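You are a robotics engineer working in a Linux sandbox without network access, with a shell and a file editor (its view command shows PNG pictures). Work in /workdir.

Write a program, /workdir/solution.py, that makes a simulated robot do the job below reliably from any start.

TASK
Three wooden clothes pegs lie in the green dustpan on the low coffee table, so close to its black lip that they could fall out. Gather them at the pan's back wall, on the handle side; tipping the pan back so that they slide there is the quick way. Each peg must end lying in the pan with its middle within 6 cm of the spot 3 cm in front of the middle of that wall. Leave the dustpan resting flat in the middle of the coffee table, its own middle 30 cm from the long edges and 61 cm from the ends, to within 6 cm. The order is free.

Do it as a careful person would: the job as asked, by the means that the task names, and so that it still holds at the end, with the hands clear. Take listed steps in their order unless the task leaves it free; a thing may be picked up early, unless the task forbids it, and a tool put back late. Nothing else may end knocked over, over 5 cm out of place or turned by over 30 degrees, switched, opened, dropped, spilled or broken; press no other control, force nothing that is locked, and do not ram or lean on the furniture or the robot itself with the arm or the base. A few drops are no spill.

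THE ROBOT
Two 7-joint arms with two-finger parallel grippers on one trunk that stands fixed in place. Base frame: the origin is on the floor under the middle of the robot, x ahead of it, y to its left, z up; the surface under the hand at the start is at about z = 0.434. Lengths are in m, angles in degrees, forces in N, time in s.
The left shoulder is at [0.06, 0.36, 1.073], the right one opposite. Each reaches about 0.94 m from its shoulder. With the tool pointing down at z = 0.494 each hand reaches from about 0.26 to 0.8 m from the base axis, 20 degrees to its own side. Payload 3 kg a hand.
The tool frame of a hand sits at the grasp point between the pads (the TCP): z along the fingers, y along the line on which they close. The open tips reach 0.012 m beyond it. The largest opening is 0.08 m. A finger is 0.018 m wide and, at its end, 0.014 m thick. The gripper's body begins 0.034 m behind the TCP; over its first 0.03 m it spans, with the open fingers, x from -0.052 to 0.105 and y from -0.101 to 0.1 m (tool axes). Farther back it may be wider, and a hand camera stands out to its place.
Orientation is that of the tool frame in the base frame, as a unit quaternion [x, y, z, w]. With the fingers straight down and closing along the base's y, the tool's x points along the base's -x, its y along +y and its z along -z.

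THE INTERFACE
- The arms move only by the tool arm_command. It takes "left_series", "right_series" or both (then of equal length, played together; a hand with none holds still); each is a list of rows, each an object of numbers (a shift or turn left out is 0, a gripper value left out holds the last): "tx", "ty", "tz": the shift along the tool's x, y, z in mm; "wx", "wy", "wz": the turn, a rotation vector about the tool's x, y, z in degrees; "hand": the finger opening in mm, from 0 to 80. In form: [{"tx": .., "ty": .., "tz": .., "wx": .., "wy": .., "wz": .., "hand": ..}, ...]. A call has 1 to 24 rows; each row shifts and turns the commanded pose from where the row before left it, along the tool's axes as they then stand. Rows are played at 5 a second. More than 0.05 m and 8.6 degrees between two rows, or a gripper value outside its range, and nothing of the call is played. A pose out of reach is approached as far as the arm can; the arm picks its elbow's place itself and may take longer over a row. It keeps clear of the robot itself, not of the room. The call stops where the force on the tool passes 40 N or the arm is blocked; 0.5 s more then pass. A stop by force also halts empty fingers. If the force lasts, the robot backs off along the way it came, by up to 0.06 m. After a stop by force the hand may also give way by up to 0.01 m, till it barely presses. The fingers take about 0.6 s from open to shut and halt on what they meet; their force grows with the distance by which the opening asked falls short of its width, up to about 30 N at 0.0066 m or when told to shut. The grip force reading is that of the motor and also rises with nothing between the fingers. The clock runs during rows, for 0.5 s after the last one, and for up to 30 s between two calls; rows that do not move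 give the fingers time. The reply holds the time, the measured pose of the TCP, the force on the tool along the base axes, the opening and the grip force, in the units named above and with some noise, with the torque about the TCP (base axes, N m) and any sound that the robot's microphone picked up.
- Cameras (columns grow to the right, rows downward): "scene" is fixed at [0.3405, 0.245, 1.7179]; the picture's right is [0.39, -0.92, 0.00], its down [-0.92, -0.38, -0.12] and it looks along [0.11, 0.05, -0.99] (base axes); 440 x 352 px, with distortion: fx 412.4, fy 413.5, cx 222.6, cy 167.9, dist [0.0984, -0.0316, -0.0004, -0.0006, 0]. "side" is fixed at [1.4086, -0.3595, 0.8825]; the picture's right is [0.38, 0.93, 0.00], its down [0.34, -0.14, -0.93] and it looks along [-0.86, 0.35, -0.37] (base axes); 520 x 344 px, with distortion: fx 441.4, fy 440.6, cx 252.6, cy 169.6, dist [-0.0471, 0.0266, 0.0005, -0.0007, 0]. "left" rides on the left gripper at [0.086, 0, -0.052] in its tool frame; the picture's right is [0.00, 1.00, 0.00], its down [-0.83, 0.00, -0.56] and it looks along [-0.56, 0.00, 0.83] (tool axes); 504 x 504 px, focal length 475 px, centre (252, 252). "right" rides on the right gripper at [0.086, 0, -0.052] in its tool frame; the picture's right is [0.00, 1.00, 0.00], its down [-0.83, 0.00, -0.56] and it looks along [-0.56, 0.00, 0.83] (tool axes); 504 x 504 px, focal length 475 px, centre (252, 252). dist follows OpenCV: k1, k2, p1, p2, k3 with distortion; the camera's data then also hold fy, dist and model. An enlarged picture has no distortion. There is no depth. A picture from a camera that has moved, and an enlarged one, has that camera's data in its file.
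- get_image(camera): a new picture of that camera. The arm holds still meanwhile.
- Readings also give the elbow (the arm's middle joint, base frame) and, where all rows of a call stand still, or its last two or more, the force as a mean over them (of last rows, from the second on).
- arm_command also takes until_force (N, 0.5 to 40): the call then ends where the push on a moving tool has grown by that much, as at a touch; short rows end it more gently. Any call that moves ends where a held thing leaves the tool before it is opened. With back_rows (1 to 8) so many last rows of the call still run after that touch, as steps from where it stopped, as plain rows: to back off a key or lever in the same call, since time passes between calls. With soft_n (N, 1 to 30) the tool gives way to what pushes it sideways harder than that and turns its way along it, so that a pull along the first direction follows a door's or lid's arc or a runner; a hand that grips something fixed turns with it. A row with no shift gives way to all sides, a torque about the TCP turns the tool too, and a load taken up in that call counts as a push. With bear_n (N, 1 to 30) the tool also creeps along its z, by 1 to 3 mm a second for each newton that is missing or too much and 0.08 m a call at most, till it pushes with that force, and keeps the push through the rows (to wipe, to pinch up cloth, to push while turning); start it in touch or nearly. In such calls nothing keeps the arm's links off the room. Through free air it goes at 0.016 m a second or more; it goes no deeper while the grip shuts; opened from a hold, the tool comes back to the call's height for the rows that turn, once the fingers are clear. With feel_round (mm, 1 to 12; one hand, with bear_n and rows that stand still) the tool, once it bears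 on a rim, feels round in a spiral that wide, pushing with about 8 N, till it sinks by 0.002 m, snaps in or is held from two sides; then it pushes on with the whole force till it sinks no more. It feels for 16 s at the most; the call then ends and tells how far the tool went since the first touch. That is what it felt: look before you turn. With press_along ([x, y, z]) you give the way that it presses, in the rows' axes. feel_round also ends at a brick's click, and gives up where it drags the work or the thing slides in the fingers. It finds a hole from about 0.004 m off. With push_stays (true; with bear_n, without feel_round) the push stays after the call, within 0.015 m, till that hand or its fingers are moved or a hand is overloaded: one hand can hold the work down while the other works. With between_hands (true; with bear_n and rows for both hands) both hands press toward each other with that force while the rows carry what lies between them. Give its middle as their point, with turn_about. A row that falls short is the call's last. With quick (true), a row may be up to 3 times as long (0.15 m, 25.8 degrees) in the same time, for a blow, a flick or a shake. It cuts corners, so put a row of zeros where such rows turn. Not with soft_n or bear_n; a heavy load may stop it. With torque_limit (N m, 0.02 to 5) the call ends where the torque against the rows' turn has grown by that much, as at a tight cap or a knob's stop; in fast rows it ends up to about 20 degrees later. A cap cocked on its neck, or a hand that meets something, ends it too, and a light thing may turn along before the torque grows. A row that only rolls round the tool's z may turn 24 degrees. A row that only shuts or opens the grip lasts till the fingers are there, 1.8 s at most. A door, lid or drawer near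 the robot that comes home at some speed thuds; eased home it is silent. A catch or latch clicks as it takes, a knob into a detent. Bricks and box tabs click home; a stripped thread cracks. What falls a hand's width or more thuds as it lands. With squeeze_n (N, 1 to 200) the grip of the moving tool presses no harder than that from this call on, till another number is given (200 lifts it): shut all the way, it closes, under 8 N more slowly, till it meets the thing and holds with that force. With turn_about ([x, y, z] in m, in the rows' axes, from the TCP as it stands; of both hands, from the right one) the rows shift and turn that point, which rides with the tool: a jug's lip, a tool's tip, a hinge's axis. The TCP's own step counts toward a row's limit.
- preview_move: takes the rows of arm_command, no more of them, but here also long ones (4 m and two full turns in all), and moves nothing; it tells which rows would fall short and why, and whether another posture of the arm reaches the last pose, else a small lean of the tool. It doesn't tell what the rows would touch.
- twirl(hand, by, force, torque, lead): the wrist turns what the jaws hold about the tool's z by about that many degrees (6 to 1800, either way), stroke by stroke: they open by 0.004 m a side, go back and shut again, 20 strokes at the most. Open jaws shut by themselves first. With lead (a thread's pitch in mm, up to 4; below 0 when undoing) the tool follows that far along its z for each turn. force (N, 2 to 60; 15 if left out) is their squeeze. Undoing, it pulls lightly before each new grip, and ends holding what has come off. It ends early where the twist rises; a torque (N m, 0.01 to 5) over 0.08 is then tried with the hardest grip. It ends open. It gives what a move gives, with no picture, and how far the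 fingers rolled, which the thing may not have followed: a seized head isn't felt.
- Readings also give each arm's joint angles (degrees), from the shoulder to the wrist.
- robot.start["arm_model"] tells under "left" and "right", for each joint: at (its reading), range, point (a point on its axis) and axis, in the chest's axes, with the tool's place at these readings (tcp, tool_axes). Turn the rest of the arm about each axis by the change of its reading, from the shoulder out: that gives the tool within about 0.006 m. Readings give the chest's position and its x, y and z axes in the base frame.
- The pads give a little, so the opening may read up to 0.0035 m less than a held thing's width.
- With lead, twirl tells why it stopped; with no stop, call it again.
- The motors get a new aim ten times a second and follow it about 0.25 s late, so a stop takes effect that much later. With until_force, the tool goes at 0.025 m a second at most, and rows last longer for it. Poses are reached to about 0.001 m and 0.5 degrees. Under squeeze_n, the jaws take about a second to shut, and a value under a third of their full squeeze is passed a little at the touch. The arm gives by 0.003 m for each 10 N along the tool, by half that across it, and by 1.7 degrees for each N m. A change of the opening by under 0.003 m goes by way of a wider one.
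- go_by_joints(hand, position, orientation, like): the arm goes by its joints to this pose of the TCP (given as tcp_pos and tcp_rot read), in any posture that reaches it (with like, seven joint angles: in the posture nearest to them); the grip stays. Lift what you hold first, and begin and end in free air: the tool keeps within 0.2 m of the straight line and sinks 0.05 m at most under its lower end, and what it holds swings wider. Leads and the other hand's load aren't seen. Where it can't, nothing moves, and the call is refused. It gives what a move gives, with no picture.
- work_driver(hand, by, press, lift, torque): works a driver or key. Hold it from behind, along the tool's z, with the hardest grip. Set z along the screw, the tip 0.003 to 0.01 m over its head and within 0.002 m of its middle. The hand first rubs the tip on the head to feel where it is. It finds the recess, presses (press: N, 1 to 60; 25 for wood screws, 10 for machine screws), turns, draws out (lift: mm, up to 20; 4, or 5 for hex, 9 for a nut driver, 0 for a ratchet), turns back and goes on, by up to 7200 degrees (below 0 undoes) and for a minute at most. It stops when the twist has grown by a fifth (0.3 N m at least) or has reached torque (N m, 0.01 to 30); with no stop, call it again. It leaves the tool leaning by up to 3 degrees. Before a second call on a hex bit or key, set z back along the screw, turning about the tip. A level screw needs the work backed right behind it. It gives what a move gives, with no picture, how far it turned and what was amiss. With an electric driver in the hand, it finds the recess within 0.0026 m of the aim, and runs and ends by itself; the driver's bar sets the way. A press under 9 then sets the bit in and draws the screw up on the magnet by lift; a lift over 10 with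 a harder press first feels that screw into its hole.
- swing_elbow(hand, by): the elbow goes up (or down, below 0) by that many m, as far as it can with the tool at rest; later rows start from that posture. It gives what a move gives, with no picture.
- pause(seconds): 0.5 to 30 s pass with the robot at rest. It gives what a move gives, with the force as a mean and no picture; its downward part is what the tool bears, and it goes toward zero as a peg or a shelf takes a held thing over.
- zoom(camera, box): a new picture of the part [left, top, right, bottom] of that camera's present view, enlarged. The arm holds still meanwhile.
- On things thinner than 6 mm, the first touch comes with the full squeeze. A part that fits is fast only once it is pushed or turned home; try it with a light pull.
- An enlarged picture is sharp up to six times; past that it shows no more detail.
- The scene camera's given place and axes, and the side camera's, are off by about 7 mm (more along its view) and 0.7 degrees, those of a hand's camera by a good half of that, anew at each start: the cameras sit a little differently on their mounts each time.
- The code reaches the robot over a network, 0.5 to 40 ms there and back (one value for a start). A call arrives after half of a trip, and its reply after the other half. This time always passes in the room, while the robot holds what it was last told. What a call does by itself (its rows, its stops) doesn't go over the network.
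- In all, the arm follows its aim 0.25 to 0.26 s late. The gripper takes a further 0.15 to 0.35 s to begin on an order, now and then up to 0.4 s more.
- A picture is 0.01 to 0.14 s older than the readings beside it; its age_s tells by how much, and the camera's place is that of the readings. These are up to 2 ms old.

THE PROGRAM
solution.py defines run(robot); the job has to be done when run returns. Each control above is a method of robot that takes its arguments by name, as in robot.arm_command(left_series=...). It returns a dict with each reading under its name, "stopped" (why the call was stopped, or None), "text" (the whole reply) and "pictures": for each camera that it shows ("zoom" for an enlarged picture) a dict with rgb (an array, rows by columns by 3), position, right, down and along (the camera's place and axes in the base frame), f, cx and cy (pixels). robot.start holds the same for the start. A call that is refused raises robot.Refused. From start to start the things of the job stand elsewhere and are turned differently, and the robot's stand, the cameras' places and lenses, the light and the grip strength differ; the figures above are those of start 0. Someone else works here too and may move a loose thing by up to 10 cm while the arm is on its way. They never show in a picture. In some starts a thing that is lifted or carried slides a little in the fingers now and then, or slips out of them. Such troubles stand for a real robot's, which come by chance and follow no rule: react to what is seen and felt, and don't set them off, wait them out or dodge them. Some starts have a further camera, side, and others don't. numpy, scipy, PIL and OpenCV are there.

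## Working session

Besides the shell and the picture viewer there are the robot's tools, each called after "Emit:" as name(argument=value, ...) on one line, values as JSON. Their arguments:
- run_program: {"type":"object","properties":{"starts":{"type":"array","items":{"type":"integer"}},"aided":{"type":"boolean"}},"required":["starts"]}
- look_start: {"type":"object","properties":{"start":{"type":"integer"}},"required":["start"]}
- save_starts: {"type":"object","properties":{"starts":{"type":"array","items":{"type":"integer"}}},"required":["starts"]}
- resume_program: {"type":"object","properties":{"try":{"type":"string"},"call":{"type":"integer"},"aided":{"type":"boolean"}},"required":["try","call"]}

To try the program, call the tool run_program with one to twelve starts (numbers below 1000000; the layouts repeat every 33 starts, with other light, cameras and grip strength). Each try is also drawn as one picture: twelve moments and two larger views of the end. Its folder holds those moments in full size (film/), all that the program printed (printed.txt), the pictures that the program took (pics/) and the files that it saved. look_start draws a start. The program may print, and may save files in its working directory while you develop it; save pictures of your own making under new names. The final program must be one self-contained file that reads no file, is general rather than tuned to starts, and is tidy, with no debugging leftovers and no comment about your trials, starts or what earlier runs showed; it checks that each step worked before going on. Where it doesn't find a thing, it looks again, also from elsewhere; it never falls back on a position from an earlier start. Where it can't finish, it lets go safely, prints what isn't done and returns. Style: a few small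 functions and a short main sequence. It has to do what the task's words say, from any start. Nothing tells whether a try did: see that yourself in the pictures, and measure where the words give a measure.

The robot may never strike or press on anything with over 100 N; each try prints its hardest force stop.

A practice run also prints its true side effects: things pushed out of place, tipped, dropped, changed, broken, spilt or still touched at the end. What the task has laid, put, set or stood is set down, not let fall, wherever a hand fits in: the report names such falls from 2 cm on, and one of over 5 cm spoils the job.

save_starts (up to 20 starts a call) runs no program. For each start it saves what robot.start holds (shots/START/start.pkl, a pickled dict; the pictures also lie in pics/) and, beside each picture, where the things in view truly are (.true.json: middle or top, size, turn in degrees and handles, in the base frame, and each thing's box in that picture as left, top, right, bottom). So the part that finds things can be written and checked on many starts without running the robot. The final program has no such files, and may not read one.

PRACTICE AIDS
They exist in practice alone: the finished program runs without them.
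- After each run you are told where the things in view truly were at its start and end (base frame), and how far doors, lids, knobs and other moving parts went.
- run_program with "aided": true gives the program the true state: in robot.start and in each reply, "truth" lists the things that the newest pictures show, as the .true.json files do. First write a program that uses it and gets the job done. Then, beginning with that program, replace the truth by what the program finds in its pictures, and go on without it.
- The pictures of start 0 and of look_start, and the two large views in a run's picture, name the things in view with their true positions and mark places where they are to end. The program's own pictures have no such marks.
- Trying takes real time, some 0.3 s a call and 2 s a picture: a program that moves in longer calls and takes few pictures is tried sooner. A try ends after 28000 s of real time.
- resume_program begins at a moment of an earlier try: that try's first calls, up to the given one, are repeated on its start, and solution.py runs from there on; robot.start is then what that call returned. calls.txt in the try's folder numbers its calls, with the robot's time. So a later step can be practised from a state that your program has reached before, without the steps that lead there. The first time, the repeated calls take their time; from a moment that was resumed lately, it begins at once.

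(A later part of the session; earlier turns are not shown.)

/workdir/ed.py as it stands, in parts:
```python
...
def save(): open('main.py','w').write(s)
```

Emit:
run_program(starts=[200,201,202,203,204,205,206,207,208,209,210,211], aided=false)

```text
start 200: the program ran to its end; ended at 150 s after 88 calls; force stops 0; side effects: none; picture: runs/038_start200/film.png
truly, at the start (base frame, m): clothes peg middle [0.51, -0.198, 0.443], turned 133.0 degrees; dustpan top [0.513, -0.124, 0.439], turned -135.0 degrees; clothes peg middle [0.459, -0.165, 0.443], turned 135.0 degrees; clothes peg middle [0.439, -0.126, 0.443], turned 137.0 degrees; dustpan middle [0.539, -0.097, 0.466], turned -135.0 degrees; coffee table top [0.429, 0.134, 0.434], turned 132.0 degrees
truly, at the end (base frame, m): clothes peg middle [0.466, 0.147, 0.442], turned 137.0 degrees; dustpan top [0.403, 0.124, 0.439], turned -135.0 degrees; clothes peg middle [0.431, 0.167, 0.442], turned 114.0 degrees; clothes peg middle [0.444, 0.187, 0.442], turned 135.0 degrees; dustpan middle [0.43, 0.15, 0.466], turned -135.0 degrees; coffee table top [0.429, 0.134, 0.434], turned 132.0 degrees
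Done: the pegs lie at the back wall and the dustpan rests in the middle of the table.

start 201: the program ran to its end; ended at 145 s after 87 calls; force stops 0; side effects: none; picture: runs/038_start201/film.png
truly, at the start (base frame, m): clothes peg middle [0.407, -0.2, 0.443], turned 88.0 degrees; dustpan top [0.461, -0.15, 0.439], turned -180.0 degrees; clothes peg middle [0.394, -0.141, 0.443], turned 90.0 degrees; clothes peg middle [0.407, -0.1, 0.443], turned 92.0 degrees; dustpan middle [0.499, -0.15, 0.466], turned -180.0 degrees; coffee table top [0.448, 0.091, 0.434], turned 87.0 degrees
truly, at the end (base frame, m): clothes peg middle [0.484, 0.073, 0.442], turned 90.0 degrees; dustpan top [0.422, 0.09, 0.439], turned -179.0 degrees; clothes peg middle [0.472, 0.109, 0.442], turned 69.0 degrees; clothes peg middle [0.496, 0.107, 0.442], turned 91.0 degrees; dustpan middle [0.46, 0.09, 0.466], turned -179.0 degrees; coffee table top [0.448, 0.091, 0.434], turned 87.0 degrees
Done: the pegs lie at the back wall and the dustpan rests in the middle of the table.

start 202: the program ran to its end; ended at 151 s after 88 calls; force stops 0; side effects: none; picture: runs/038_start202/film.png
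truly, at the start (base frame, m): clothes peg middle [0.446, -0.152, 0.443], turned 88.0 degrees; dustpan top [0.5, -0.102, 0.439], turned -180.0 degrees; clothes peg middle [0.433, -0.093, 0.443], turned 90.0 degrees; clothes peg middle [0.446, -0.052, 0.443], turned 92.0 degrees; dustpan middle [0.538, -0.102, 0.466], turned -180.0 degrees; coffee table top [0.448, 0.191, 0.434], turned 87.0 degrees
truly, at the end (base frame, m): clothes peg middle [0.492, 0.153, 0.442], turned 101.0 degrees; dustpan top [0.428, 0.183, 0.439], turned -180.0 degrees; clothes peg middle [0.478, 0.198, 0.442], turned 68.0 degrees; clothes peg middle [0.502, 0.2, 0.442], turned 90.0 degrees; dustpan middle [0.466, 0.183, 0.466], turned -180.0 degrees; coffee table top [0.448, 0.191, 0.434], turned 87.0 degrees
Done: the pegs lie at the back wall and the dustpan rests in the middle of the table.

start 203: the program ran to its end; ended at 149 s after 87 calls; force stops 0; side effects: none; picture: runs/038_start203/film.png
truly, at the start (base frame, m): clothes peg middle [0.446, -0.051, 0.443], turned 88.0 degrees; dustpan top [0.5, -0.001, 0.439], turned 180.0 degrees; clothes peg middle [0.433, 0.008, 0.443], turned 90.0 degrees; clothes peg middle [0.446, 0.049, 0.443], turned 92.0 degrees; dustpan middle [0.538, -0.001, 0.466], turned 180.0 degrees; coffee table top [0.448, 0.191, 0.434], turned 87.0 degrees
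truly, at the end (base frame, m): clothes peg middle [0.473, 0.138, 0.442], turned 89.0 degrees; dustpan top [0.412, 0.16, 0.439], turned 179.0 degrees; clothes peg middle [0.46, 0.171, 0.442], turned 66.0 degrees; clothes peg middle [0.486, 0.18, 0.442], turned 89.0 degrees; dustpan middle [0.449, 0.159, 0.466], turned 179.0 degrees; coffee table top [0.448, 0.191, 0.434], turned 87.0 degrees
Done: the pegs lie at the back wall and the dustpan rests in the middle of the table.

start 204: the program ran to its end; ended at 148 s after 87 calls; force stops 0; side effects: none; picture: runs/038_start204/film.png
truly, at the start (base frame, m): clothes peg middle [0.342, -0.15, 0.443], turned 88.0 degrees; dustpan top [0.396, -0.1, 0.439], turned -180.0 degrees; clothes peg middle [0.329, -0.091, 0.443], turned 90.0 degrees; clothes peg middle [0.342, -0.05, 0.443], turned 92.0 degrees; dustpan middle [0.434, -0.1, 0.466], turned -180.0 degrees; coffee table top [0.448, 0.141, 0.434], turned 87.0 degrees
truly, at the end (base frame, m): clothes peg middle [0.474, 0.122, 0.442], turned 90.0 degrees; dustpan top [0.412, 0.14, 0.439], turned -180.0 degrees; clothes peg middle [0.462, 0.15, 0.442], turned 90.0 degrees; clothes peg middle [0.486, 0.153, 0.442], turned 90.0 degrees; dustpan middle [0.45, 0.14, 0.466], turned -180.0 degrees; coffee table top [0.448, 0.141, 0.434], turned 87.0 degrees
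Done: the pegs lie at the back wall and the dustpan rests in the middle of the table.

start 205: the program ran to its end; ended at 179 s after 104 calls; force stops 0; side effects: none; picture: runs/038_start205/film.png
truly, at the start (base frame, m): clothes peg middle [0.498, -0.139, 0.443], turned 133.0 degrees; dustpan top [0.501, -0.065, 0.439], turned -135.0 degrees; clothes peg middle [0.447, -0.106, 0.443], turned 135.0 degrees; clothes peg middle [0.427, -0.067, 0.443], turned 137.0 degrees; dustpan middle [0.527, -0.038, 0.466], turned -135.0 degrees; coffee table top [0.429, 0.204, 0.434], turned 132.0 degrees
truly, at the end (base frame, m): clothes peg middle [0.462, 0.204, 0.442], turned 137.0 degrees; dustpan top [0.405, 0.174, 0.439], turned -134.0 degrees; clothes peg middle [0.431, 0.216, 0.442], turned 123.0 degrees; clothes peg middle [0.444, 0.239, 0.442], turned 135.0 degrees; dustpan middle [0.432, 0.201, 0.466], turned -134.0 degrees; coffee table top [0.429, 0.204, 0.434], turned 132.0 degrees
Done: the pegs lie at the back wall and the dustpan rests in the middle of the table.

start 206: the program ran to its end; ended at 200 s after 120 calls; force stops 0; side effects: none; picture: runs/038_start206/film.png
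truly, at the start (base frame, m): clothes peg middle [0.491, -0.2, 0.443], turned 88.0 degrees; dustpan top [0.545, -0.15, 0.439], turned -180.0 degrees; clothes peg middle [0.478, -0.141, 0.443], turned 90.0 degrees; clothes peg middle [0.491, -0.1, 0.443], turned 92.0 degrees; dustpan middle [0.583, -0.15, 0.466], turned -180.0 degrees; coffee table top [0.448, 0.091, 0.434], turned 87.0 degrees
truly, at the end (base frame, m): clothes peg middle [0.484, 0.069, 0.442], turned 89.0 degrees; dustpan top [0.422, 0.095, 0.439], turned 180.0 degrees; clothes peg middle [0.478, 0.113, 0.442], turned 55.0 degrees; clothes peg middle [0.496, 0.076, 0.442], turned 89.0 degrees; dustpan middle [0.46, 0.095, 0.466], turned 180.0 degrees; coffee table top [0.448, 0.091, 0.434], turned 87.0 degrees
Looking again: stopped in row 20 (left hand): the force on the tool changed by as much as was asked; the commanded pose now lies on the row's line, as far along as the tool got
Done: the pegs lie at the back wall and the dustpan rests in the middle of the table.

start 207: the program ran to its end; ended at 152 s after 88 calls; force stops 0; side effects: none; picture: runs/038_start207/film.png
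truly, at the start (base frame, m): clothes peg middle [0.496, -0.321, 0.443], turned 88.0 degrees; dustpan top [0.55, -0.271, 0.439], turned -180.0 degrees; clothes peg middle [0.483, -0.262, 0.443], turned 90.0 degrees; clothes peg middle [0.496, -0.221, 0.443], turned 92.0 degrees; dustpan middle [0.588, -0.271, 0.466], turned -180.0 degrees; coffee table top [0.498, 0.091, 0.434], turned 87.0 degrees
truly, at the end (base frame, m): clothes peg middle [0.533, 0.056, 0.442], turned 90.0 degrees; dustpan top [0.472, 0.085, 0.439], turned 180.0 degrees; clothes peg middle [0.522, 0.093, 0.442], turned 69.0 degrees; clothes peg middle [0.546, 0.097, 0.442], turned 89.0 degrees; dustpan middle [0.51, 0.085, 0.466], turned 180.0 degrees; coffee table top [0.498, 0.091, 0.434], turned 87.0 degrees
Done: the pegs lie at the back wall and the dustpan rests in the middle of the table.

start 208: the program ran to its end; ended at 180 s after 104 calls; force stops 0; side effects: none; picture: runs/038_start208/film.png
truly, at the start (base frame, m): clothes peg middle [0.495, -0.142, 0.443], turned 133.0 degrees; dustpan top [0.498, -0.068, 0.439], turned -135.0 degrees; clothes peg middle [0.444, -0.109, 0.443], turned 135.0 degrees; clothes peg middle [0.424, -0.07, 0.443], turned 137.0 degrees; dustpan middle [0.525, -0.041, 0.466], turned -135.0 degrees; coffee table top [0.429, 0.204, 0.434], turned 132.0 degrees
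truly, at the end (base frame, m): clothes peg middle [0.477, 0.215, 0.442], turned 140.0 degrees; dustpan top [0.42, 0.185, 0.439], turned -136.0 degrees; clothes peg middle [0.446, 0.226, 0.442], turned 139.0 degrees; clothes peg middle [0.458, 0.252, 0.442], turned 134.0 degrees; dustpan middle [0.447, 0.211, 0.466], turned -136.0 degrees; coffee table top [0.429, 0.204, 0.434], turned 132.0 degrees
Done: the pegs lie at the back wall and the dustpan rests in the middle of the table.

start 209: the program ran to its end; ended at 150 s after 87 calls; force stops 0; side effects: none; picture: runs/038_start209/film.png
truly, at the start (base frame, m): clothes peg middle [0.356, -0.1, 0.443], turned 88.0 degrees; dustpan top [0.41, -0.05, 0.439], turned -180.0 degrees; clothes peg middle [0.343, -0.041, 0.443], turned 90.0 degrees; clothes peg middle [0.356, 0.0, 0.443], turned 92.0 degrees; dustpan middle [0.448, -0.05, 0.466], turned -180.0 degrees; coffee table top [0.448, 0.191, 0.434], turned 87.0 degrees
truly, at the end (base frame, m): clothes peg middle [0.486, 0.161, 0.442], turned 90.0 degrees; dustpan top [0.424, 0.18, 0.439], turned -180.0 degrees; clothes peg middle [0.471, 0.191, 0.442], turned 63.0 degrees; clothes peg middle [0.498, 0.195, 0.442], turned 90.0 degrees; dustpan middle [0.462, 0.18, 0.466], turned -180.0 degrees; coffee table top [0.448, 0.191, 0.434], turned 87.0 degrees
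Done: the pegs lie at the back wall and the dustpan rests in the middle of the table.

start 210: the program ran to its end; ended at 149 s after 88 calls; force stops 0; side effects: none; picture: runs/038_start210/film.png
truly, at the start (base frame, m): clothes peg middle [0.446, -0.292, 0.443], turned 88.0 degrees; dustpan top [0.5, -0.242, 0.439], turned -180.0 degrees; clothes peg middle [0.433, -0.233, 0.443], turned 90.0 degrees; clothes peg middle [0.446, -0.192, 0.443], turned 92.0 degrees; dustpan middle [0.538, -0.242, 0.466], turned -180.0 degrees; coffee table top [0.448, 0.091, 0.434], turned 87.0 degrees
truly, at the end (base frame, m): clothes peg middle [0.49, 0.065, 0.442], turned 90.0 degrees; dustpan top [0.429, 0.086, 0.439], turned -180.0 degrees; clothes peg middle [0.477, 0.095, 0.442], turned 79.0 degrees; clothes peg middle [0.502, 0.102, 0.442], turned 90.0 degrees; dustpan middle [0.467, 0.086, 0.466], turned -180.0 degrees; coffee table top [0.448, 0.091, 0.434], turned 87.0 degrees
Done: the pegs lie at the back wall and the dustpan rests in the middle of the table.

start 211: the program ran to its end; ended at 158 s after 89 calls; force stops 0; side effects: none; picture: runs/038_start211/film.png
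truly, at the start (base frame, m): clothes peg middle [0.615, 0.15, 0.443], turned -92.0 degrees; dustpan top [0.561, 0.1, 0.439], turned 0.0 degrees; clothes peg middle [0.628, 0.091, 0.443], turned -90.0 degrees; clothes peg middle [0.615, 0.05, 0.443], turned -88.0 degrees; dustpan middle [0.523, 0.1, 0.466], turned 0.0 degrees; coffee table top [0.452, -0.141, 0.434], turned -93.0 degrees
truly, at the end (base frame, m): clothes peg middle [0.417, -0.125, 0.442], turned -91.0 degrees; dustpan top [0.479, -0.145, 0.439], turned 0.0 degrees; clothes peg middle [0.431, -0.152, 0.442], turned -102.0 degrees; clothes peg middle [0.405, -0.16, 0.442], turned -90.0 degrees; dustpan middle [0.441, -0.144, 0.466], turned 0.0 degrees; coffee table top [0.452, -0.141, 0.434], turned -93.0 degrees
Done: the pegs lie at the back wall and the dustpan rests in the middle of the table.
```

```bash
cd /workdir && cmp main.py solution.py && wc -l solution.py && cat measure.py && python3 measure.py <<'EOF'
200 466 147 431 167 444 187 430 150 -135 429 134
201 484 73 472 109 496 107 460 90 -179 448 91
202 492 153 478 198 502 200 466 183 -180 448 191
203 473 138 460 171 486 180 449 159 179 448 191
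204 474 122 462 150 486 153 450 140 -180 448 141
205 462 204 431 216 444 239 432 201 -134 429 204
206 484 69 478 113 496 76 460 95 180 448 91
207 533 56 522 93 546 97 510 85 180 498 91
208 477 215 446 226 458 252 447 211 -136 429 204
209 486 161 471 191 498 195 462 180 -180 448 191
210 490 65 477 95 502 102 467 86 -180 448 91
211 417 -125 431 -152 405 -160 441 -144 0 452 -141
EOF
ls runs | tail -14; ls runs/038_start206 runs/038_start206/pics; cat runs/038_start206/printed.txt; cat runs/038_start206/calls.txt
```

```text
559 solution.py
import sys, numpy as np
for l in sys.stdin:
    if not l.strip(): continue
    s, *n = l.split(); n = np.array(n, float)
    pegs, pan, yaw, table = n[:6].reshape(3, 2), n[6:8], np.radians(n[8] + 180), n[9:11]
    spot = pan + 9 * np.array([np.cos(yaw), np.sin(yaw)])
    print(s, 'pegs', np.round(np.linalg.norm(pegs - spot, axis=1)).astype(int), 'pan', round(np.linalg.norm(pan - table)))
200 pegs [31 12 32] pan 16
201 pegs [23 19 32] pan 12
202 pegs [34 15 32] pan 20
203 pegs [26 12 35] pan 32
204 pegs [23 10 30] pan 2
205 pegs [24 11 32] pan 4
206 pegs [30 20 33] pan 13
207 pegs [32  9 30] pan 13
208 pegs [24 12 35] pan 19
209 pegs [24 11 31] pan 18
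210 pegs [25  9 31] pan 20
211 pegs [24  8 31] pan 11
037_start35
037_start42
038_start200
038_start201
038_start202
038_start203
038_start204
038_start205
038_start206
038_start207
038_start208
038_start209
038_start210
038_start211
runs/038_start206:
calls.txt
film
film.png
pics
printed.txt
solution.py

runs/038_start206/pics:
000_left.json
000_left.png
000_right.json
000_right.png
000_scene.json
000_scene.png
000_side.json
000_side.png
004_scene.json
004_scene.png
005_left.json
005_left.png
006_right.json
006_right.png
008_right.json
008_right.png
011_right.json
011_right.png
013_right.json
013_right.png
017_right.json
017_right.png
031_left.json
031_left.png
034_left.json
034_left.png
036_left.json
036_left.png
040_left.json
040_left.png
053_left.json
053_left.png
055_left.json
055_left.png
058_left.json
058_left.png
062_left.json
062_left.png
070_scene.json
070_scene.png
071_left.json
071_left.png
072_right.json
072_right.png
074_left.json
074_left.png
077_left.json
077_left.png
079_left.json
079_left.png
083_left.json
083_left.png
094_left.json
094_left.png
097_left.json
097_left.png
099_left.json
099_left.png
102_left.json
102_left.png
113_left.json
113_left.png
116_left.json
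116_left.png
118_left.json
118_left.png
120_left.json
120_left.png
142_left.json
142_left.png
144_left.json
144_left.png
146_left.json
146_left.png
Looking again: stopped in row 20 (left hand): the force on the tool changed by as much as was asked; the commanded pose now lies on the row's line, as far along as the tool got
Done: the pegs lie at the back wall and the dustpan rests in the middle of the table.
1 2.5 s go_by_joints
2 5.6 s go_by_joints
3 5.6 s get_image
4 5.7 s get_image
5 5.7 s get_image
6 9.2 s go_by_joints
7 9.2 s get_image
8 11.3 s go_by_joints
9 11.4 s get_image
10 13.4 s go_by_joints
11 13.4 s get_image
12 15.6 s preview_move
13 17.7 s arm_command
14 17.7 s get_image
15 19.6 s arm_command
16 24.1 s arm_command
17 26.0 s arm_command
18 31.4 s arm_command
19 32.1 s arm_command
20 33.9 s arm_command
21 36.2 s arm_command
22 39.2 s go_by_joints
23 41.2 s arm_command
24 43.0 s go_by_joints
25 43.0 s get_image
26 45.0 s go_by_joints
27 45.0 s get_image
28 46.9 s go_by_joints
29 46.9 s get_image
30 49.0 s preview_move
31 52.0 s arm_command
32 52.0 s get_image
33 54.0 s arm_command
34 58.5 s arm_command
35 62.3 s arm_command
36 65.2 s arm_command
37 66.0 s arm_command
38 67.7 s arm_command
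39 70.1 s arm_command
40 72.4 s go_by_joints
41 74.5 s arm_command
42 74.5 s get_image
43 76.4 s go_by_joints
44 76.5 s get_image
45 78.3 s go_by_joints
46 78.3 s get_image
47 80.4 s preview_move
48 83.3 s arm_command
49 83.4 s get_image
50 85.4 s arm_command
51 89.9 s arm_command
52 92.0 s arm_command
53 95.2 s go_by_joints
54 97.0 s arm_command
55 97.0 s get_image
56 97.0 s get_image
57 97.1 s get_image
58 100.2 s go_by_joints
59 100.3 s get_image
60 102.2 s go_by_joints
61 102.2 s get_image
62 104.1 s go_by_joints
63 104.2 s get_image
64 106.0 s preview_move
65 108.0 s arm_command
66 108.0 s get_image
67 110.3 s arm_command
68 115.0 s arm_command
69 115.8 s arm_command
70 117.5 s arm_command
71 122.6 s arm_command
72 124.8 s arm_command
73 126.8 s go_by_joints
74 129.0 s arm_command
75 129.0 s get_image
76 131.1 s go_by_joints
77 131.1 s get_image
78 132.9 s go_by_joints
79 133.0 s get_image
80 134.7 s preview_move
81 136.5 s arm_command
82 136.5 s get_image
83 138.7 s arm_command
84 143.5 s arm_command
85 144.2 s arm_command
86 145.9 s arm_command
87 150.0 s arm_command
88 152.2 s arm_command
89 154.3 s go_by_joints
90 156.3 s arm_command
91 156.3 s get_image
92 158.2 s go_by_joints
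93 158.2 s get_image
94 160.2 s go_by_joints
95 160.2 s get_image
96 163.5 s arm_command
97 163.6 s get_image
98 165.2 s arm_command
99 169.8 s arm_command
100 171.5 s arm_command
101 173.7 s arm_command
102 173.7 s preview_move
103 175.2 s arm_command
104 176.0 s arm_command
105 177.3 s arm_command
106 178.5 s arm_command
107 179.6 s arm_command
108 181.0 s arm_command
109 182.5 s arm_command
110 186.5 s arm_command
111 189.0 s arm_command
112 190.6 s arm_command
113 192.9 s arm_command
114 194.5 s go_by_joints
115 196.3 s arm_command
116 196.3 s get_image
117 198.3 s go_by_joints
118 198.3 s get_image
119 200.2 s go_by_joints
120 200.2 s get_image
```

```bash
cd /workdir && cat solution.py
```

```text
"""Gather the pegs at the dustpan's back wall and leave the pan in the middle of the table.

The pan is drawn to the middle by a side wall, pegs that lie far to a side are moved inward,
and the pan is tipped back by its handle. Each step follows from a fresh look.

A pan is (x, y, z, yaw) of its own frame: the origin is under the middle of the back wall,
u points along the handle, v across the pan and h up. A peg is (u, v, yaw) in that frame.
A pose is (position, rotation) of the tool.
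"""
from itertools import product

import cv2
import numpy as np
from scipy.optimize import minimize
from scipy.spatial.transform import Rotation

TABLE_Z, TABLE_LENGTH, TABLE_WIDTH = 0.434, 1.22, 0.60
PEG_LENGTH, PEG_WIDTH, CELL = 0.072, 0.0135, 0.002  # pegs are sought on a grid of such cells
PAN_MIDDLE, TRAY = (-0.05, 0, 0), (-0.11, 0, 0)  # the middle with and without the handle
PAN_CORNERS = [half + [(u, -v, h) for u, v, h in half] for half in (  # of the green tray and of the handle
    [(u, 0.1225, h) for u, h in ((-0.166, 0.004), (-0.166, 0.014), (-0.045, 0.05), (0.005, 0.05), (0.005, 0))],
    [(0, 0.01, 0.043), (0.04, 0.012, 0.047), (0.1, 0.012, 0.053), (0.132, 0.008, 0.056)])]
PAN_UNDERSIDE = [(0.003, 0, 0), (0.133, 0, 0.045)]  # what comes nearest to the table as it tips back
HANDLE_GRIP = np.array([0.016, 0, 0.034])  # here the fingers also brace the back wall
HANDLE_LEAST = 0.016  # a narrower grip holds no handle
ON_PEG, WITH_PEG = 0.0253, 0.0195  # the tool's h with the fingertips on a peg in the pan, and carrying it there
SPOT = (-0.03, 0)
TILTS = (8, 16, 21, 26, 32)

DOWN = Rotation.from_quat([0, 1, 0, 0])
CAMERA_DOWN = DOWN * Rotation.from_euler("y", 34, degrees=True)
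CAMERA_IN_TOOL = (0.086, 0, -0.052)
UP = np.array([0, 0, 1.0])


class Setback(Exception):
    """A step did not go as planned."""


class OutOfReach(Setback):
    """This arm cannot do the step."""


# ---------------------------------------------------------------- geometry

def turn(axis, degrees):
    return Rotation.from_euler(axis, degrees, degrees=True)


def in_base(pan, points):
    return np.asarray(points) @ turn("z", pan[3]).as_matrix().T + pan[:3]


def centred(middle, yaw):
    """The pan as it lies with its middle on that point."""
    return np.r_[middle - turn("z", yaw).apply(PAN_MIDDLE), yaw]


def on_pan_floor(u, v):
    return (-0.163 < u) & (u < 0.01) & (abs(v) < 0.115)


def grip_height(u, v):
    """The tool's h with the fingertips round a peg on the table, on the raised lip or on the pan's floor."""
    return np.interp(u if abs(v) < 0.115 else -1, (-0.215, -0.195, -0.165, -0.145), (0.0165, 0.021, 0.021, 0.0185))


def grid(xs, ys, z):
    x, y = np.meshgrid(xs, ys, indexing="ij")
    return np.stack([x, y, np.full_like(x, z)], -1)


def project(picture, points):
    seen = (points - picture["position"]) @ np.array([picture[k] for k in ("right", "down", "along")]).T
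    xy = seen[..., :2] / np.maximum(seen[..., 2:], 1e-3)
    k1, k2 = picture.get("dist", (0, 0))[:2]
    r2 = np.minimum((xy ** 2).sum(-1, keepdims=True), 1)
    focal = picture["f"], picture.get("fy", picture["f"])
    return xy * (1 + k1 * r2 + k2 * r2 ** 2) * focal + (picture["cx"] - 0.5, picture["cy"] - 0.5)


def sample(picture, image, cells):
    """The image's values where the picture shows a grid of points; 0 out of view."""
    return cv2.remap(np.float32(image), np.float32(project(picture, cells)), None, cv2.INTER_LINEAR)


# ---------------------------------------------------------------- seeing

def channels(picture):
    return cv2.split(cv2.GaussianBlur(np.float32(picture["rgb"]), (0, 0), 0.8))


def brown(picture):
    r, g, _ = channels(picture)
    return r - g > 0.15 * (r + g + 6)


def green(picture):
    r, g, b = channels(picture)
    return g - np.maximum(r, b) > 0.17 * (g + 6)


def warm(picture):
    r, g, b = channels(picture)
    return r - g + 0.25 * (r - b) > 0.025 * (r + g + 6)


def pale_streaks(picture):
    r, g, b = channels(picture)
    return cv2.morphologyEx(np.log(np.maximum(3 * r - g - b, 0) + 80), cv2.MORPH_TOPHAT, np.ones((25, 25))) > 0.65


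def find_table(pictures):
    """The middle and yaw of the table-sized rectangle that is most brown."""
    cells = grid(np.arange(-0.6, 1.6, 0.01), np.arange(-1.1, 1.1, 0.01), TABLE_Z)
    votes = np.array([sample(p, np.where(brown(p), 1, -1), cells) for p in pictures])
    evidence = np.float32(np.where(votes.max(0) > 0, 1, 0.5 * votes.min(0)))

    def scores(yaw):
        box = cv2.boxPoints(((70, 70), (100 * TABLE_WIDTH - 1, 100 * TABLE_LENGTH - 1), -yaw))
        top = cv2.fillConvexPoly(np.zeros((141, 141), np.float32), np.int32(16 * box), 1, shift=4)
        return cv2.filter2D(evidence, -1, top / top.sum(), borderType=cv2.BORDER_CONSTANT)

    yaw = max(range(180), key=lambda a: scores(a).max())
    score = scores(yaw)
    best = cells[score > score.max() - 0.008]
    if score.max() < 0.5 or np.ptp(best, axis=0).max() > 0.06:
        raise Setback("the table is not seen well enough")
    return best.mean(0), yaw


def find_green_patch(pictures, middle, yaw):
    """The middle of the largest green patch on the table."""
    cells = in_base(np.r_[middle, yaw], grid(np.arange(-0.65, 0.65, 0.01), np.arange(-0.34, 0.34, 0.01), 0.02))
    mask = np.uint8(np.max([sample(p, green(p), cells) for p in pictures], 0) > 0.5)
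    _, labels, stats, _ = cv2.connectedComponentsWithStats(mask)
    areas = stats[1:, cv2.CC_STAT_AREA]
    if areas.max(initial=0) < 100:
        raise Setback("the dustpan is not seen on the table")
    return cells[labels == 1 + areas.argmax()].mean(0)


def pan_mask(picture):
    """The largest green shape, with the holes that pegs and glare leave in it filled."""
    mask = cv2.morphologyEx(np.uint8(green(picture)), cv2.MORPH_OPEN, np.ones((3, 3)))
    mask = cv2.morphologyEx(mask, cv2.MORPH_CLOSE, np.ones((21, 21)))
    outlines = cv2.findContours(mask, cv2.RETR_EXTERNAL, cv2.CHAIN_APPROX_SIMPLE)[0]
    return cv2.drawContours(np.zeros_like(mask), sorted(outlines, key=cv2.contourArea)[-1:], -1, 1, cv2.FILLED)


def misfit(pan, picture, mask):
    """How far the outline of a pan lying there differs from the mask, from 0 to 1."""
    drawn = np.zeros_like(mask)
    for part in PAN_CORNERS:
        corners = project(picture, in_base(pan, part))
        cv2.fillConvexPoly(drawn, cv2.convexHull(np.int32(16 * corners.clip(-4000, 4000))), 1, shift=4)
    return (cv2.countNonZero(drawn ^ mask) + 1) / (cv2.countNonZero(drawn | mask) + 1)


def refine(cost, guess, steps):
    for scale in (1, 0.3):
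        simplex = np.vstack([guess, guess + scale * np.diag(steps)])
        fit = minimize(cost, guess, method="Nelder-Mead", options=dict(initial_simplex=simplex, xatol=1, fatol=1e-4))
        guess = fit.x
    return fit.x, fit.fun


def find_pan(picture):
    mask = pan_mask(picture)
    cells = grid(np.arange(-0.3, 0.3, 0.002), np.arange(-0.3, 0.3, 0.002), 0) + np.r_[picture["position"][:2], TABLE_Z]
    inside = cells[sample(picture, mask, cells) > 0.5]
    if len(inside) < 1000:
        raise Setback("the dustpan is not in view")
    guesses = [np.r_[inside.mean(0) + turn("z", yaw).apply([0.072, 0, 0]), yaw] for yaw in range(0, 360, 6)]

    def cost(pan):
        return misfit(pan, picture, mask)

    pan, error = refine(cost, min(guesses, key=cost), [0.01, 0.01, 0.01, 3])
    if error > 0.12 or abs(pan[2] - TABLE_Z) > 0.025:
        raise Setback("the dustpan is not seen lying flat")
    return pan


def still_there(picture, pan):
    mask = pan_mask(picture)
    shift, error = refine(lambda xy: misfit(pan + np.r_[xy, 0, 0], picture, mask), np.zeros(2), [0.01, 0.01])
    return np.linalg.norm(shift) < 0.016 and error < 0.3


def best_cover(covers, count):
    """So many rows as together cover the most columns, and how many they cover."""
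    teams = np.random.default_rng(0).integers(len(covers), size=(200, count))
    for _ in range(9):
        bare = 1 - covers[teams[:, 1:]].max(1)
        teams = np.c_[teams[:, 1:], (bare @ covers.T).argmax(1)]
    covered = covers[teams].max(1).sum(1)
    return teams[covered.argmax()], covered.max()


def fit_pegs(wood):
    """The three peg-sized bars that cover most of these points; None if two do nearly as well."""
    area = PEG_LENGTH * PEG_WIDTH / CELL ** 2
    if not area < len(wood) < 6 * area:
        return None
    bars, covers = [], []
    for yaw in range(0, 180, 5):
        along, across = np.abs((wood[:, None] - wood) @ turn("z", yaw).as_matrix()[:2, :2]).T
        cover = (along < PEG_LENGTH / 2) & (across < PEG_WIDTH / 2)
        filled = cover.sum(1) > 0.45 * area
        bars += [(u, v, yaw) for u, v in wood[filled]]
        covers += list(cover[filled])
    if not bars:
        return None
    (_, by_two), (best, by_three) = (best_cover(np.float32(covers), count) for count in (2, 3))
    return [bars[i] for i in best] if by_three - by_two > 0.45 * area else None


def find_pegs(picture):
    """The three pegs, sought in the pan and then around it. Their hue tells only against the green floor."""
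    pan = find_pan(picture)
    for margin in (0, 0.1):
        us, vs = (np.arange(low - margin, high + margin, CELL) for low, high in ((-0.204, 0.003), (-0.114, 0.115)))
        cells = grid(us, vs, 0.013)
        by_hue, by_light = (sample(picture, cue(picture), in_base(pan, cells)) > 0.5 for cue in (warm, pale_streaks))
        pegs = fit_pegs(cells[by_light | by_hue & on_pan_floor(cells[..., 0], cells[..., 1])][:, :2])
        if pegs:
            return pegs
    raise Setback("three pegs are not seen at the dustpan")


# ---------------------------------------------------------------- moving

class Arm:
    def __init__(self, robot, hand):
        self.robot, self.hand, self.reading = robot, hand, robot.start
        self.side = 1 if hand == "left" else -1
        self.aim = self.pose()  # the commanded pose, from which rows count
        self.holds = False

    def pose(self):
        return np.array(self.reading[self.hand + "_tcp_pos"]), Rotation.from_quat(self.reading[self.hand + "_tcp_rot"])

    def width(self):
        return self.reading[self.hand + "_grip_width"]

    def distance(self, point):
        return np.hypot(point[0] - 0.06, point[1] - 0.36 * self.side)

    def upright(self, yaw):
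        """Fingers down at this yaw or half a turn from it, whichever suits the wrist."""
        return turn("z", self.side * (60 - (60 - self.side * yaw) % 180)) * DOWN

    def picture(self, camera=None):
        camera = camera or self.hand
        return self.robot.get_image(camera=camera)["pictures"][camera]

    def rows(self, way, step, swing):
        rows, (start, rotation) = [], self.aim
        for end, last in way:
            spin = (rotation.inv() * last).as_rotvec(degrees=True)
            count = 1 + int(max(np.linalg.norm(end - start) / step, np.linalg.norm(spin) / swing))
            for i in range(count):
                axes = rotation * Rotation.from_rotvec(spin * i / count, degrees=True)
                row = np.r_[1000 * axes.inv().apply(end - start), spin] / count
                rows.append(dict(zip(("tx", "ty", "tz", "wx", "wy", "wz"), row.tolist())))
            start, rotation = end, last
        return rows

    def reaches(self, way):
        return "fall short" not in self.robot.preview_move(**{self.hand + "_series": self.rows(way, 4, 360)})["text"]

    def command(self, rows, **options):
        self.reading = self.robot.arm_command(**{self.hand + "_series": rows}, **options)

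    def attempt(self, way, step=0.04, swing=8, **options):
        """Move through these poses. Gives the setback that ended the move early, if any."""
        rows = self.rows(way, step, swing)
        for i in range(0, len(rows), 24):
            self.command(rows[i:i + 24], **options)
            if self.reading["stopped"]:
                break
        self.aim = position, rotation = self.pose()
        if self.reading["stopped"]:
            return Setback(self.reading["stopped"])
        if np.linalg.norm(position - way[-1][0]) > 0.008 or (rotation.inv() * way[-1][1]).magnitude() > np.radians(4):
            return OutOfReach("a move fell short")
        self.aim = way[-1]

    def move(self, way, **options):
        setback = self.attempt(way, **options)
        if setback:
            raise setback

    def grip(self, opening, squeeze=200):
        self.command([{"hand": opening}] * 4, squeeze_n=squeeze)

    def pinch(self, thing, least, most, squeeze=200):
        self.holds = True
        self.grip(0, squeeze)
        if not least < self.width() < most:
            raise Setback(f"the fingers missed the {thing}")

    def let_go(self, gap=20):
        """Loosen any hold by that many mm and draw the fingers straight back from the table."""
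        if self.holds:
            self.grip(min(1000 * self.width() + gap, 80))
            self.holds = False
        position, rotation = self.aim
        if position[2] < TABLE_Z + 0.15:
            self.attempt([(position - rotation.apply([0, 0, 0.16]), rotation)], step=0.02)

    def aim_camera(self, place, yaw=0):
        """Bring the hand's camera to that place, looking straight down past open fingers."""
        rotation = turn("z", yaw) * CAMERA_DOWN
        position = place - rotation.apply(CAMERA_IN_TOOL)
        bearing = np.degrees(np.arctan2(0.36 - self.side * position[1], position[0] - 0.06))
        try:
            self.reading = self.robot.go_by_joints(
                hand=self.hand, position=position.tolist(), orientation=rotation.as_quat().tolist(),
                like=[bearing, 30, 0, 110, 0, 60, bearing + self.side * yaw])
        except self.robot.Refused as refusal:
            raise OutOfReach(refusal)
        if self.reading["stopped"]:
            self.aim = self.pose()
            raise Setback(self.reading["stopped"])
        self.aim = position, rotation
        if self.width() < 0.075:
            self.grip(80)

    def park(self, x=0.46, y=0.36):
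        place = np.array([x, self.side * y, 1.19])
        position, rotation = self.aim
        if np.linalg.norm(position + rotation.apply(CAMERA_IN_TOOL) - place) > 0.02:
            self.aim_camera(place)


# ---------------------------------------------------------------- steps

def survey(arms):
    """The table's middle and the dustpan's rough place, seen from high up."""
    pictures = []
    for x, y in ((0.46, 0.36), (0.6, 0.22), (0.36, 0.3)):
        for arm in arms:
            arm.park(x, y)
        pictures += [arms[0].picture("scene")] + [arm.picture() for arm in arms]
        try:
            middle, yaw = find_table(pictures)
            return middle, find_green_patch(pictures, middle, yaw)
        except Setback as setback:
            trouble = setback
    raise trouble


def look(arm, place, find, yaw=0):
    """What is found in the hand's picture from over that place or, failing that, from beside it."""
    for offset in ((0, 0, 0.42), (0.04, 0.05, 0.45), (-0.04, -0.04, 0.39)):
        arm.aim_camera(np.r_[place[:2], TABLE_Z] + offset, yaw)
        try:
            return find(arm.picture())
        except Setback as setback:
            trouble = setback
    raise trouble


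def locate_pan(arm, place):
    """The pan near that place. Two views a quarter turn apart cancel the camera's mounting error."""
    first = look(arm, place, find_pan)
    second = look(arm, in_base(first, TRAY), find_pan, -90 * arm.side)
    if np.linalg.norm(second[:2] - first[:2]) > 0.03:
        raise Setback("the dustpan has been moved")
    quarter = -1j * arm.side
    origin = (complex(*second[:2]) - quarter * complex(*first[:2])) / (1 - quarter)
    return np.array([origin.real, origin.imag, TABLE_Z, second[3]])


def approach(arm, pan, pose, opening):
    """Hover over a pose, make sure that the pan is still there, and come down gently."""
    hover = pose[0] + 0.08 * UP, pose[1]
    arm.move([hover])
    if not still_there(arm.picture(), pan):
        arm.let_go()
        now = locate_pan(arm, in_base(pan, TRAY))
        if np.linalg.norm(in_base(now, PAN_CORNERS[0]) - in_base(pan, PAN_CORNERS[0]), axis=1).max() > 0.01:
            raise Setback("the dustpan has been moved")
        arm.move([hover])
    arm.grip(opening)
    setback = arm.attempt([pose], step=0.004, until_force=5)
    if setback and np.linalg.norm(arm.aim[0] - pose[0]) > 0.004:
        raise setback


def draw_to_middle(arm, pan, middle):
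    """Pinch a side wall and slide the pan toward the middle as far as the arm reaches. Gives the shift."""
    wall = min((in_base(pan, (-0.06, v, 0.032)) for v in (-0.121, 0.121)), key=arm.distance)
    rotation = arm.upright(pan[3])
    for share in (1, 0.75, 0.5):
        end = wall + share * (middle - in_base(pan, PAN_MIDDLE))
        if arm.reaches([(point, rotation) for point in (wall + 0.08 * UP, wall, end)]):
            break
    else:
        raise OutOfReach("the pan's side wall is out of reach")
    approach(arm, pan, (wall, rotation), 50)
    arm.pinch("side wall", 0.001, 0.008)
    arm.move([(point, rotation) for point in (wall + 0.003 * UP, end + 0.003 * UP, end)], step=0.012)
    if arm.width() < 0.001:
        raise Setback("the side wall slipped out of the fingers")
    arm.let_go()
    return end - wall


def carry_peg(arm, pan, peg, goal):
    """Pinch a peg's outer end, lift it just enough and lay it across the pan's floor at the goal."""
    u, v, yaw = peg
    end = 0.022 * np.sign(v)
    rotation = arm.upright(pan[3] + yaw)
    across = turn("z", 90 - yaw) * rotation
    tip = (u + 0.005, v, 0) + turn("z", yaw).apply([end, 0, 0])  # so the fingers shove it away from the lip
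    height = WITH_PEG + (0 if on_pan_floor(u, v) else 0.02 if abs(v) < 0.075 else 0.05)  # over the lip or a wall
    grasp, lifted = ((in_base(pan, tip + h * UP), rotation) for h in (grip_height(u, v), height))
    way = [lifted] + [(in_base(pan, (goal[0], at + end, height)), across) for at in (v, goal[1])]
    if not arm.reaches([grasp] + way):
        raise OutOfReach("a peg is out of reach")
    approach(arm, pan, grasp, 36)
    arm.pinch("peg", 0.005, 0.02, squeeze=5)
    try:
        arm.move(way, step=0.006, swing=4)
    finally:
        position, rotation = arm.aim
        arm.attempt([(np.r_[position[:2], TABLE_Z + WITH_PEG], rotation)], step=0.004, until_force=3)
        arm.let_go(gap=8)


def drag_peg(arm, pan, peg, goal):
    """Press the nearly shut fingertips on a peg's outer end and drag it to the goal."""
    u, v, yaw = peg
    tip = (u, v, 0) + turn("z", yaw).apply([0.02 * np.sign(v), 0, 0])
    tip = np.clip(tip, (-1, -0.09, 0), (-0.005, 0.09, 0))
    rotation = arm.upright(pan[3])

    def pose(du, dv, h):
        return in_base(pan, tip + (du, dv, h)), rotation

    off_the_wall = pose(min(-0.016 - tip[0], 0), 0, ON_PEG + 0.008)
    way = [pose(goal[0] - u, dv, ON_PEG) for dv in (0, goal[1] - v)]
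    if not arm.reaches([off_the_wall] + way):
        raise OutOfReach("a peg is out of reach")
    approach(arm, pan, off_the_wall, 4)
    arm.move([pose(0, 0, ON_PEG + 0.008)], step=0.004)
    if not arm.attempt([pose(0, 0, ON_PEG - 0.006)], step=0.002, until_force=2.5):
        raise Setback("the fingertips missed the peg")
    arm.move(way, step=0.003, bear_n=4)
    arm.let_go()


def move_inward(arm, pan, peg, pegs):
    """Bring a peg near the centre line, in a lane between the others: pinched where the hand fits, else dragged."""
    u, v, yaw = peg
    others = np.array([other for other in pegs if other != peg])
    lanes = (u if on_pan_floor(u, v) else -0.11) + np.arange(0, 0.0265, 0.001)
    lane = max(lanes, key=lambda at: abs(at - others[:, 0]).min())
    goal = (lane, 0.016 * np.sign(v)) if lanes[0] < -0.05 else (u, 0.035 * np.sign(v))
    sticks_out = (np.sign(v) * (v - others[:, 1])).min() > 0.03
    hand_fits = sticks_out and u < -0.12 and abs(v) < 0.07 and abs(yaw - 90) < 20
    if hand_fits or not on_pan_floor(u, v):
        carry_peg(arm, pan, peg, goal)
    else:
        drag_peg(arm, pan, peg, goal)


def holding(pan, hold, tilt, clearance):
    """The tool's pose with the pan held by its handle, tipped back and that far above the table."""
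    rotation = turn("z", pan[3]) * turn("y", tilt)
    lowest = rotation.apply(PAN_UNDERSIDE)[:, 2].min()
    return pan[:3] + rotation.apply(HANDLE_GRIP) + (clearance - lowest) * UP, rotation * hold


def plan_tipping(arm, rest, hold):
    """A place near the pan's resting place where the arm can tip it with some range to spare."""
    for spare, reach, swivel in product((12, 4), (0.51, 0.46, 0.56), (0, -45, 45, -60, 60, -30, 30)):
        site = centred(in_base(rest, PAN_MIDDLE), rest[3] + swivel)
        site[0] += np.clip(reach - in_base(site, HANDLE_GRIP)[0], -0.06, 0.11)
        way = [holding(site, hold, tilt, 0.01) for tilt in range(TILTS[0], TILTS[-1] + spare + 1, 4)]
        if arm.reaches(way + [holding(rest, hold, 0, -0.005)]):
            return site
    raise OutOfReach("the pan cannot be tipped from here")


def grasp_handle(arm, pan, hold):
    """Straddle the handle, push up to the back wall so that the fingers brace it, and shut. Gives the pan then."""
    along = np.r_[turn("z", pan[3]).apply([1, 0, 0]), 0]
    approach(arm, pan, holding(pan + 0.016 * along, hold, 0, 0), 50)
    pushed = pan - 0.005 * along
    arm.move([holding(pushed, hold, 0, 0)], step=0.004, until_force=10)
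    arm.pinch("handle", HANDLE_LEAST, 0.03)
    return pushed


def set_down(arm, rest, hold):
    """Level the pan, higher up if it has sunk in the fingers and touches, and lower it till the table bears it."""
    for clearance in (0.015, 0.035):
        if arm.width() > HANDLE_LEAST:
            if not arm.attempt([holding(rest, hold, 0, clearance)], step=0.003, swing=2, until_force=10):
                break
    if arm.width() > HANDLE_LEAST:
        arm.attempt([holding(rest, hold, 0, -0.01)], step=0.002, swing=1, until_force=5)
    arm.let_go()


def tip_back(arm, pan, middle):
    """Tip the pan by its handle till the pegs slide to the wall, and set it down in the middle."""
    hold = turn("y", 6) * turn("z", -pan[3]) * arm.upright(pan[3])
    rest = centred(middle, pan[3])
    pan = grasp_handle(arm, pan, hold)
    site = plan_tipping(arm, rest, hold)
    try:
        arm.move([holding(pan, hold, TILTS[0], 0.01)], step=0.005, swing=2)
        for tilt in TILTS:
            arm.move([holding(site, hold, tilt, 0.01)], step=0.01, swing=2)
        arm.move([arm.aim] * 5)
    finally:
        set_down(arm, rest, hold)


def run(robot):
    arms = [Arm(robot, hand) for hand in ("left", "right")]
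    arm, place, shunned, central, gathered = arms[0], None, None, False, False
    for _ in range(16):
        try:
            if place is None:
                middle, place = survey(arms)
            arm, idle = sorted(arms, key=lambda a: (a is shunned, a.distance(place)))
            idle.park()
            pan = locate_pan(arm, place)
            place, shunned = in_base(pan, TRAY), None
            pegs = look(arm, place, find_pegs)
            central = np.linalg.norm(in_base(pan, PAN_MIDDLE) - middle) < 0.025
            gathered = all(np.hypot(u - SPOT[0], v - SPOT[1]) < 0.053 for u, v, _ in pegs)
            fallen = [peg for peg in pegs if not on_pan_floor(*peg[:2])]
            strays = [peg for peg in pegs if abs(peg[1]) > 0.042]
            if fallen:
                move_inward(arm, pan, fallen[0], pegs)
            elif not central:
                place += draw_to_middle(arm, pan, middle)
            elif gathered:
                print("Done: the pegs lie at the back wall and the dustpan rests in the middle of the table.")
                return
            elif strays:
                move_inward(arm, pan, max(strays), pegs)
            else:
                tip_back(arm, pan, middle)
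        except (Setback, robot.Refused) as setback:
            print(f"Looking again: {setback}")
            arm.let_go()
            place, shunned = None, arm if isinstance(setback, OutOfReach) else None
    if not gathered:
        print("Not done: the pegs were not seen gathered at the back wall.")
    if not central:
        print("Not done: the dustpan was not seen in the middle of the table.")
```

```bash
cd /workdir && python3 -c "
from PIL import Image
ims=[Image.open(f'runs/038_start206/pics/{n}_left.png').resize((420,420)) for n in ('040','058','062','077','083')]
W=Image.new('RGB',(1260,840))
for i,m in enumerate(ims): W.paste(m,(420*(i%3),420*(i//3)))
W.save('v206.png')
"
```

```text
(no output)
```

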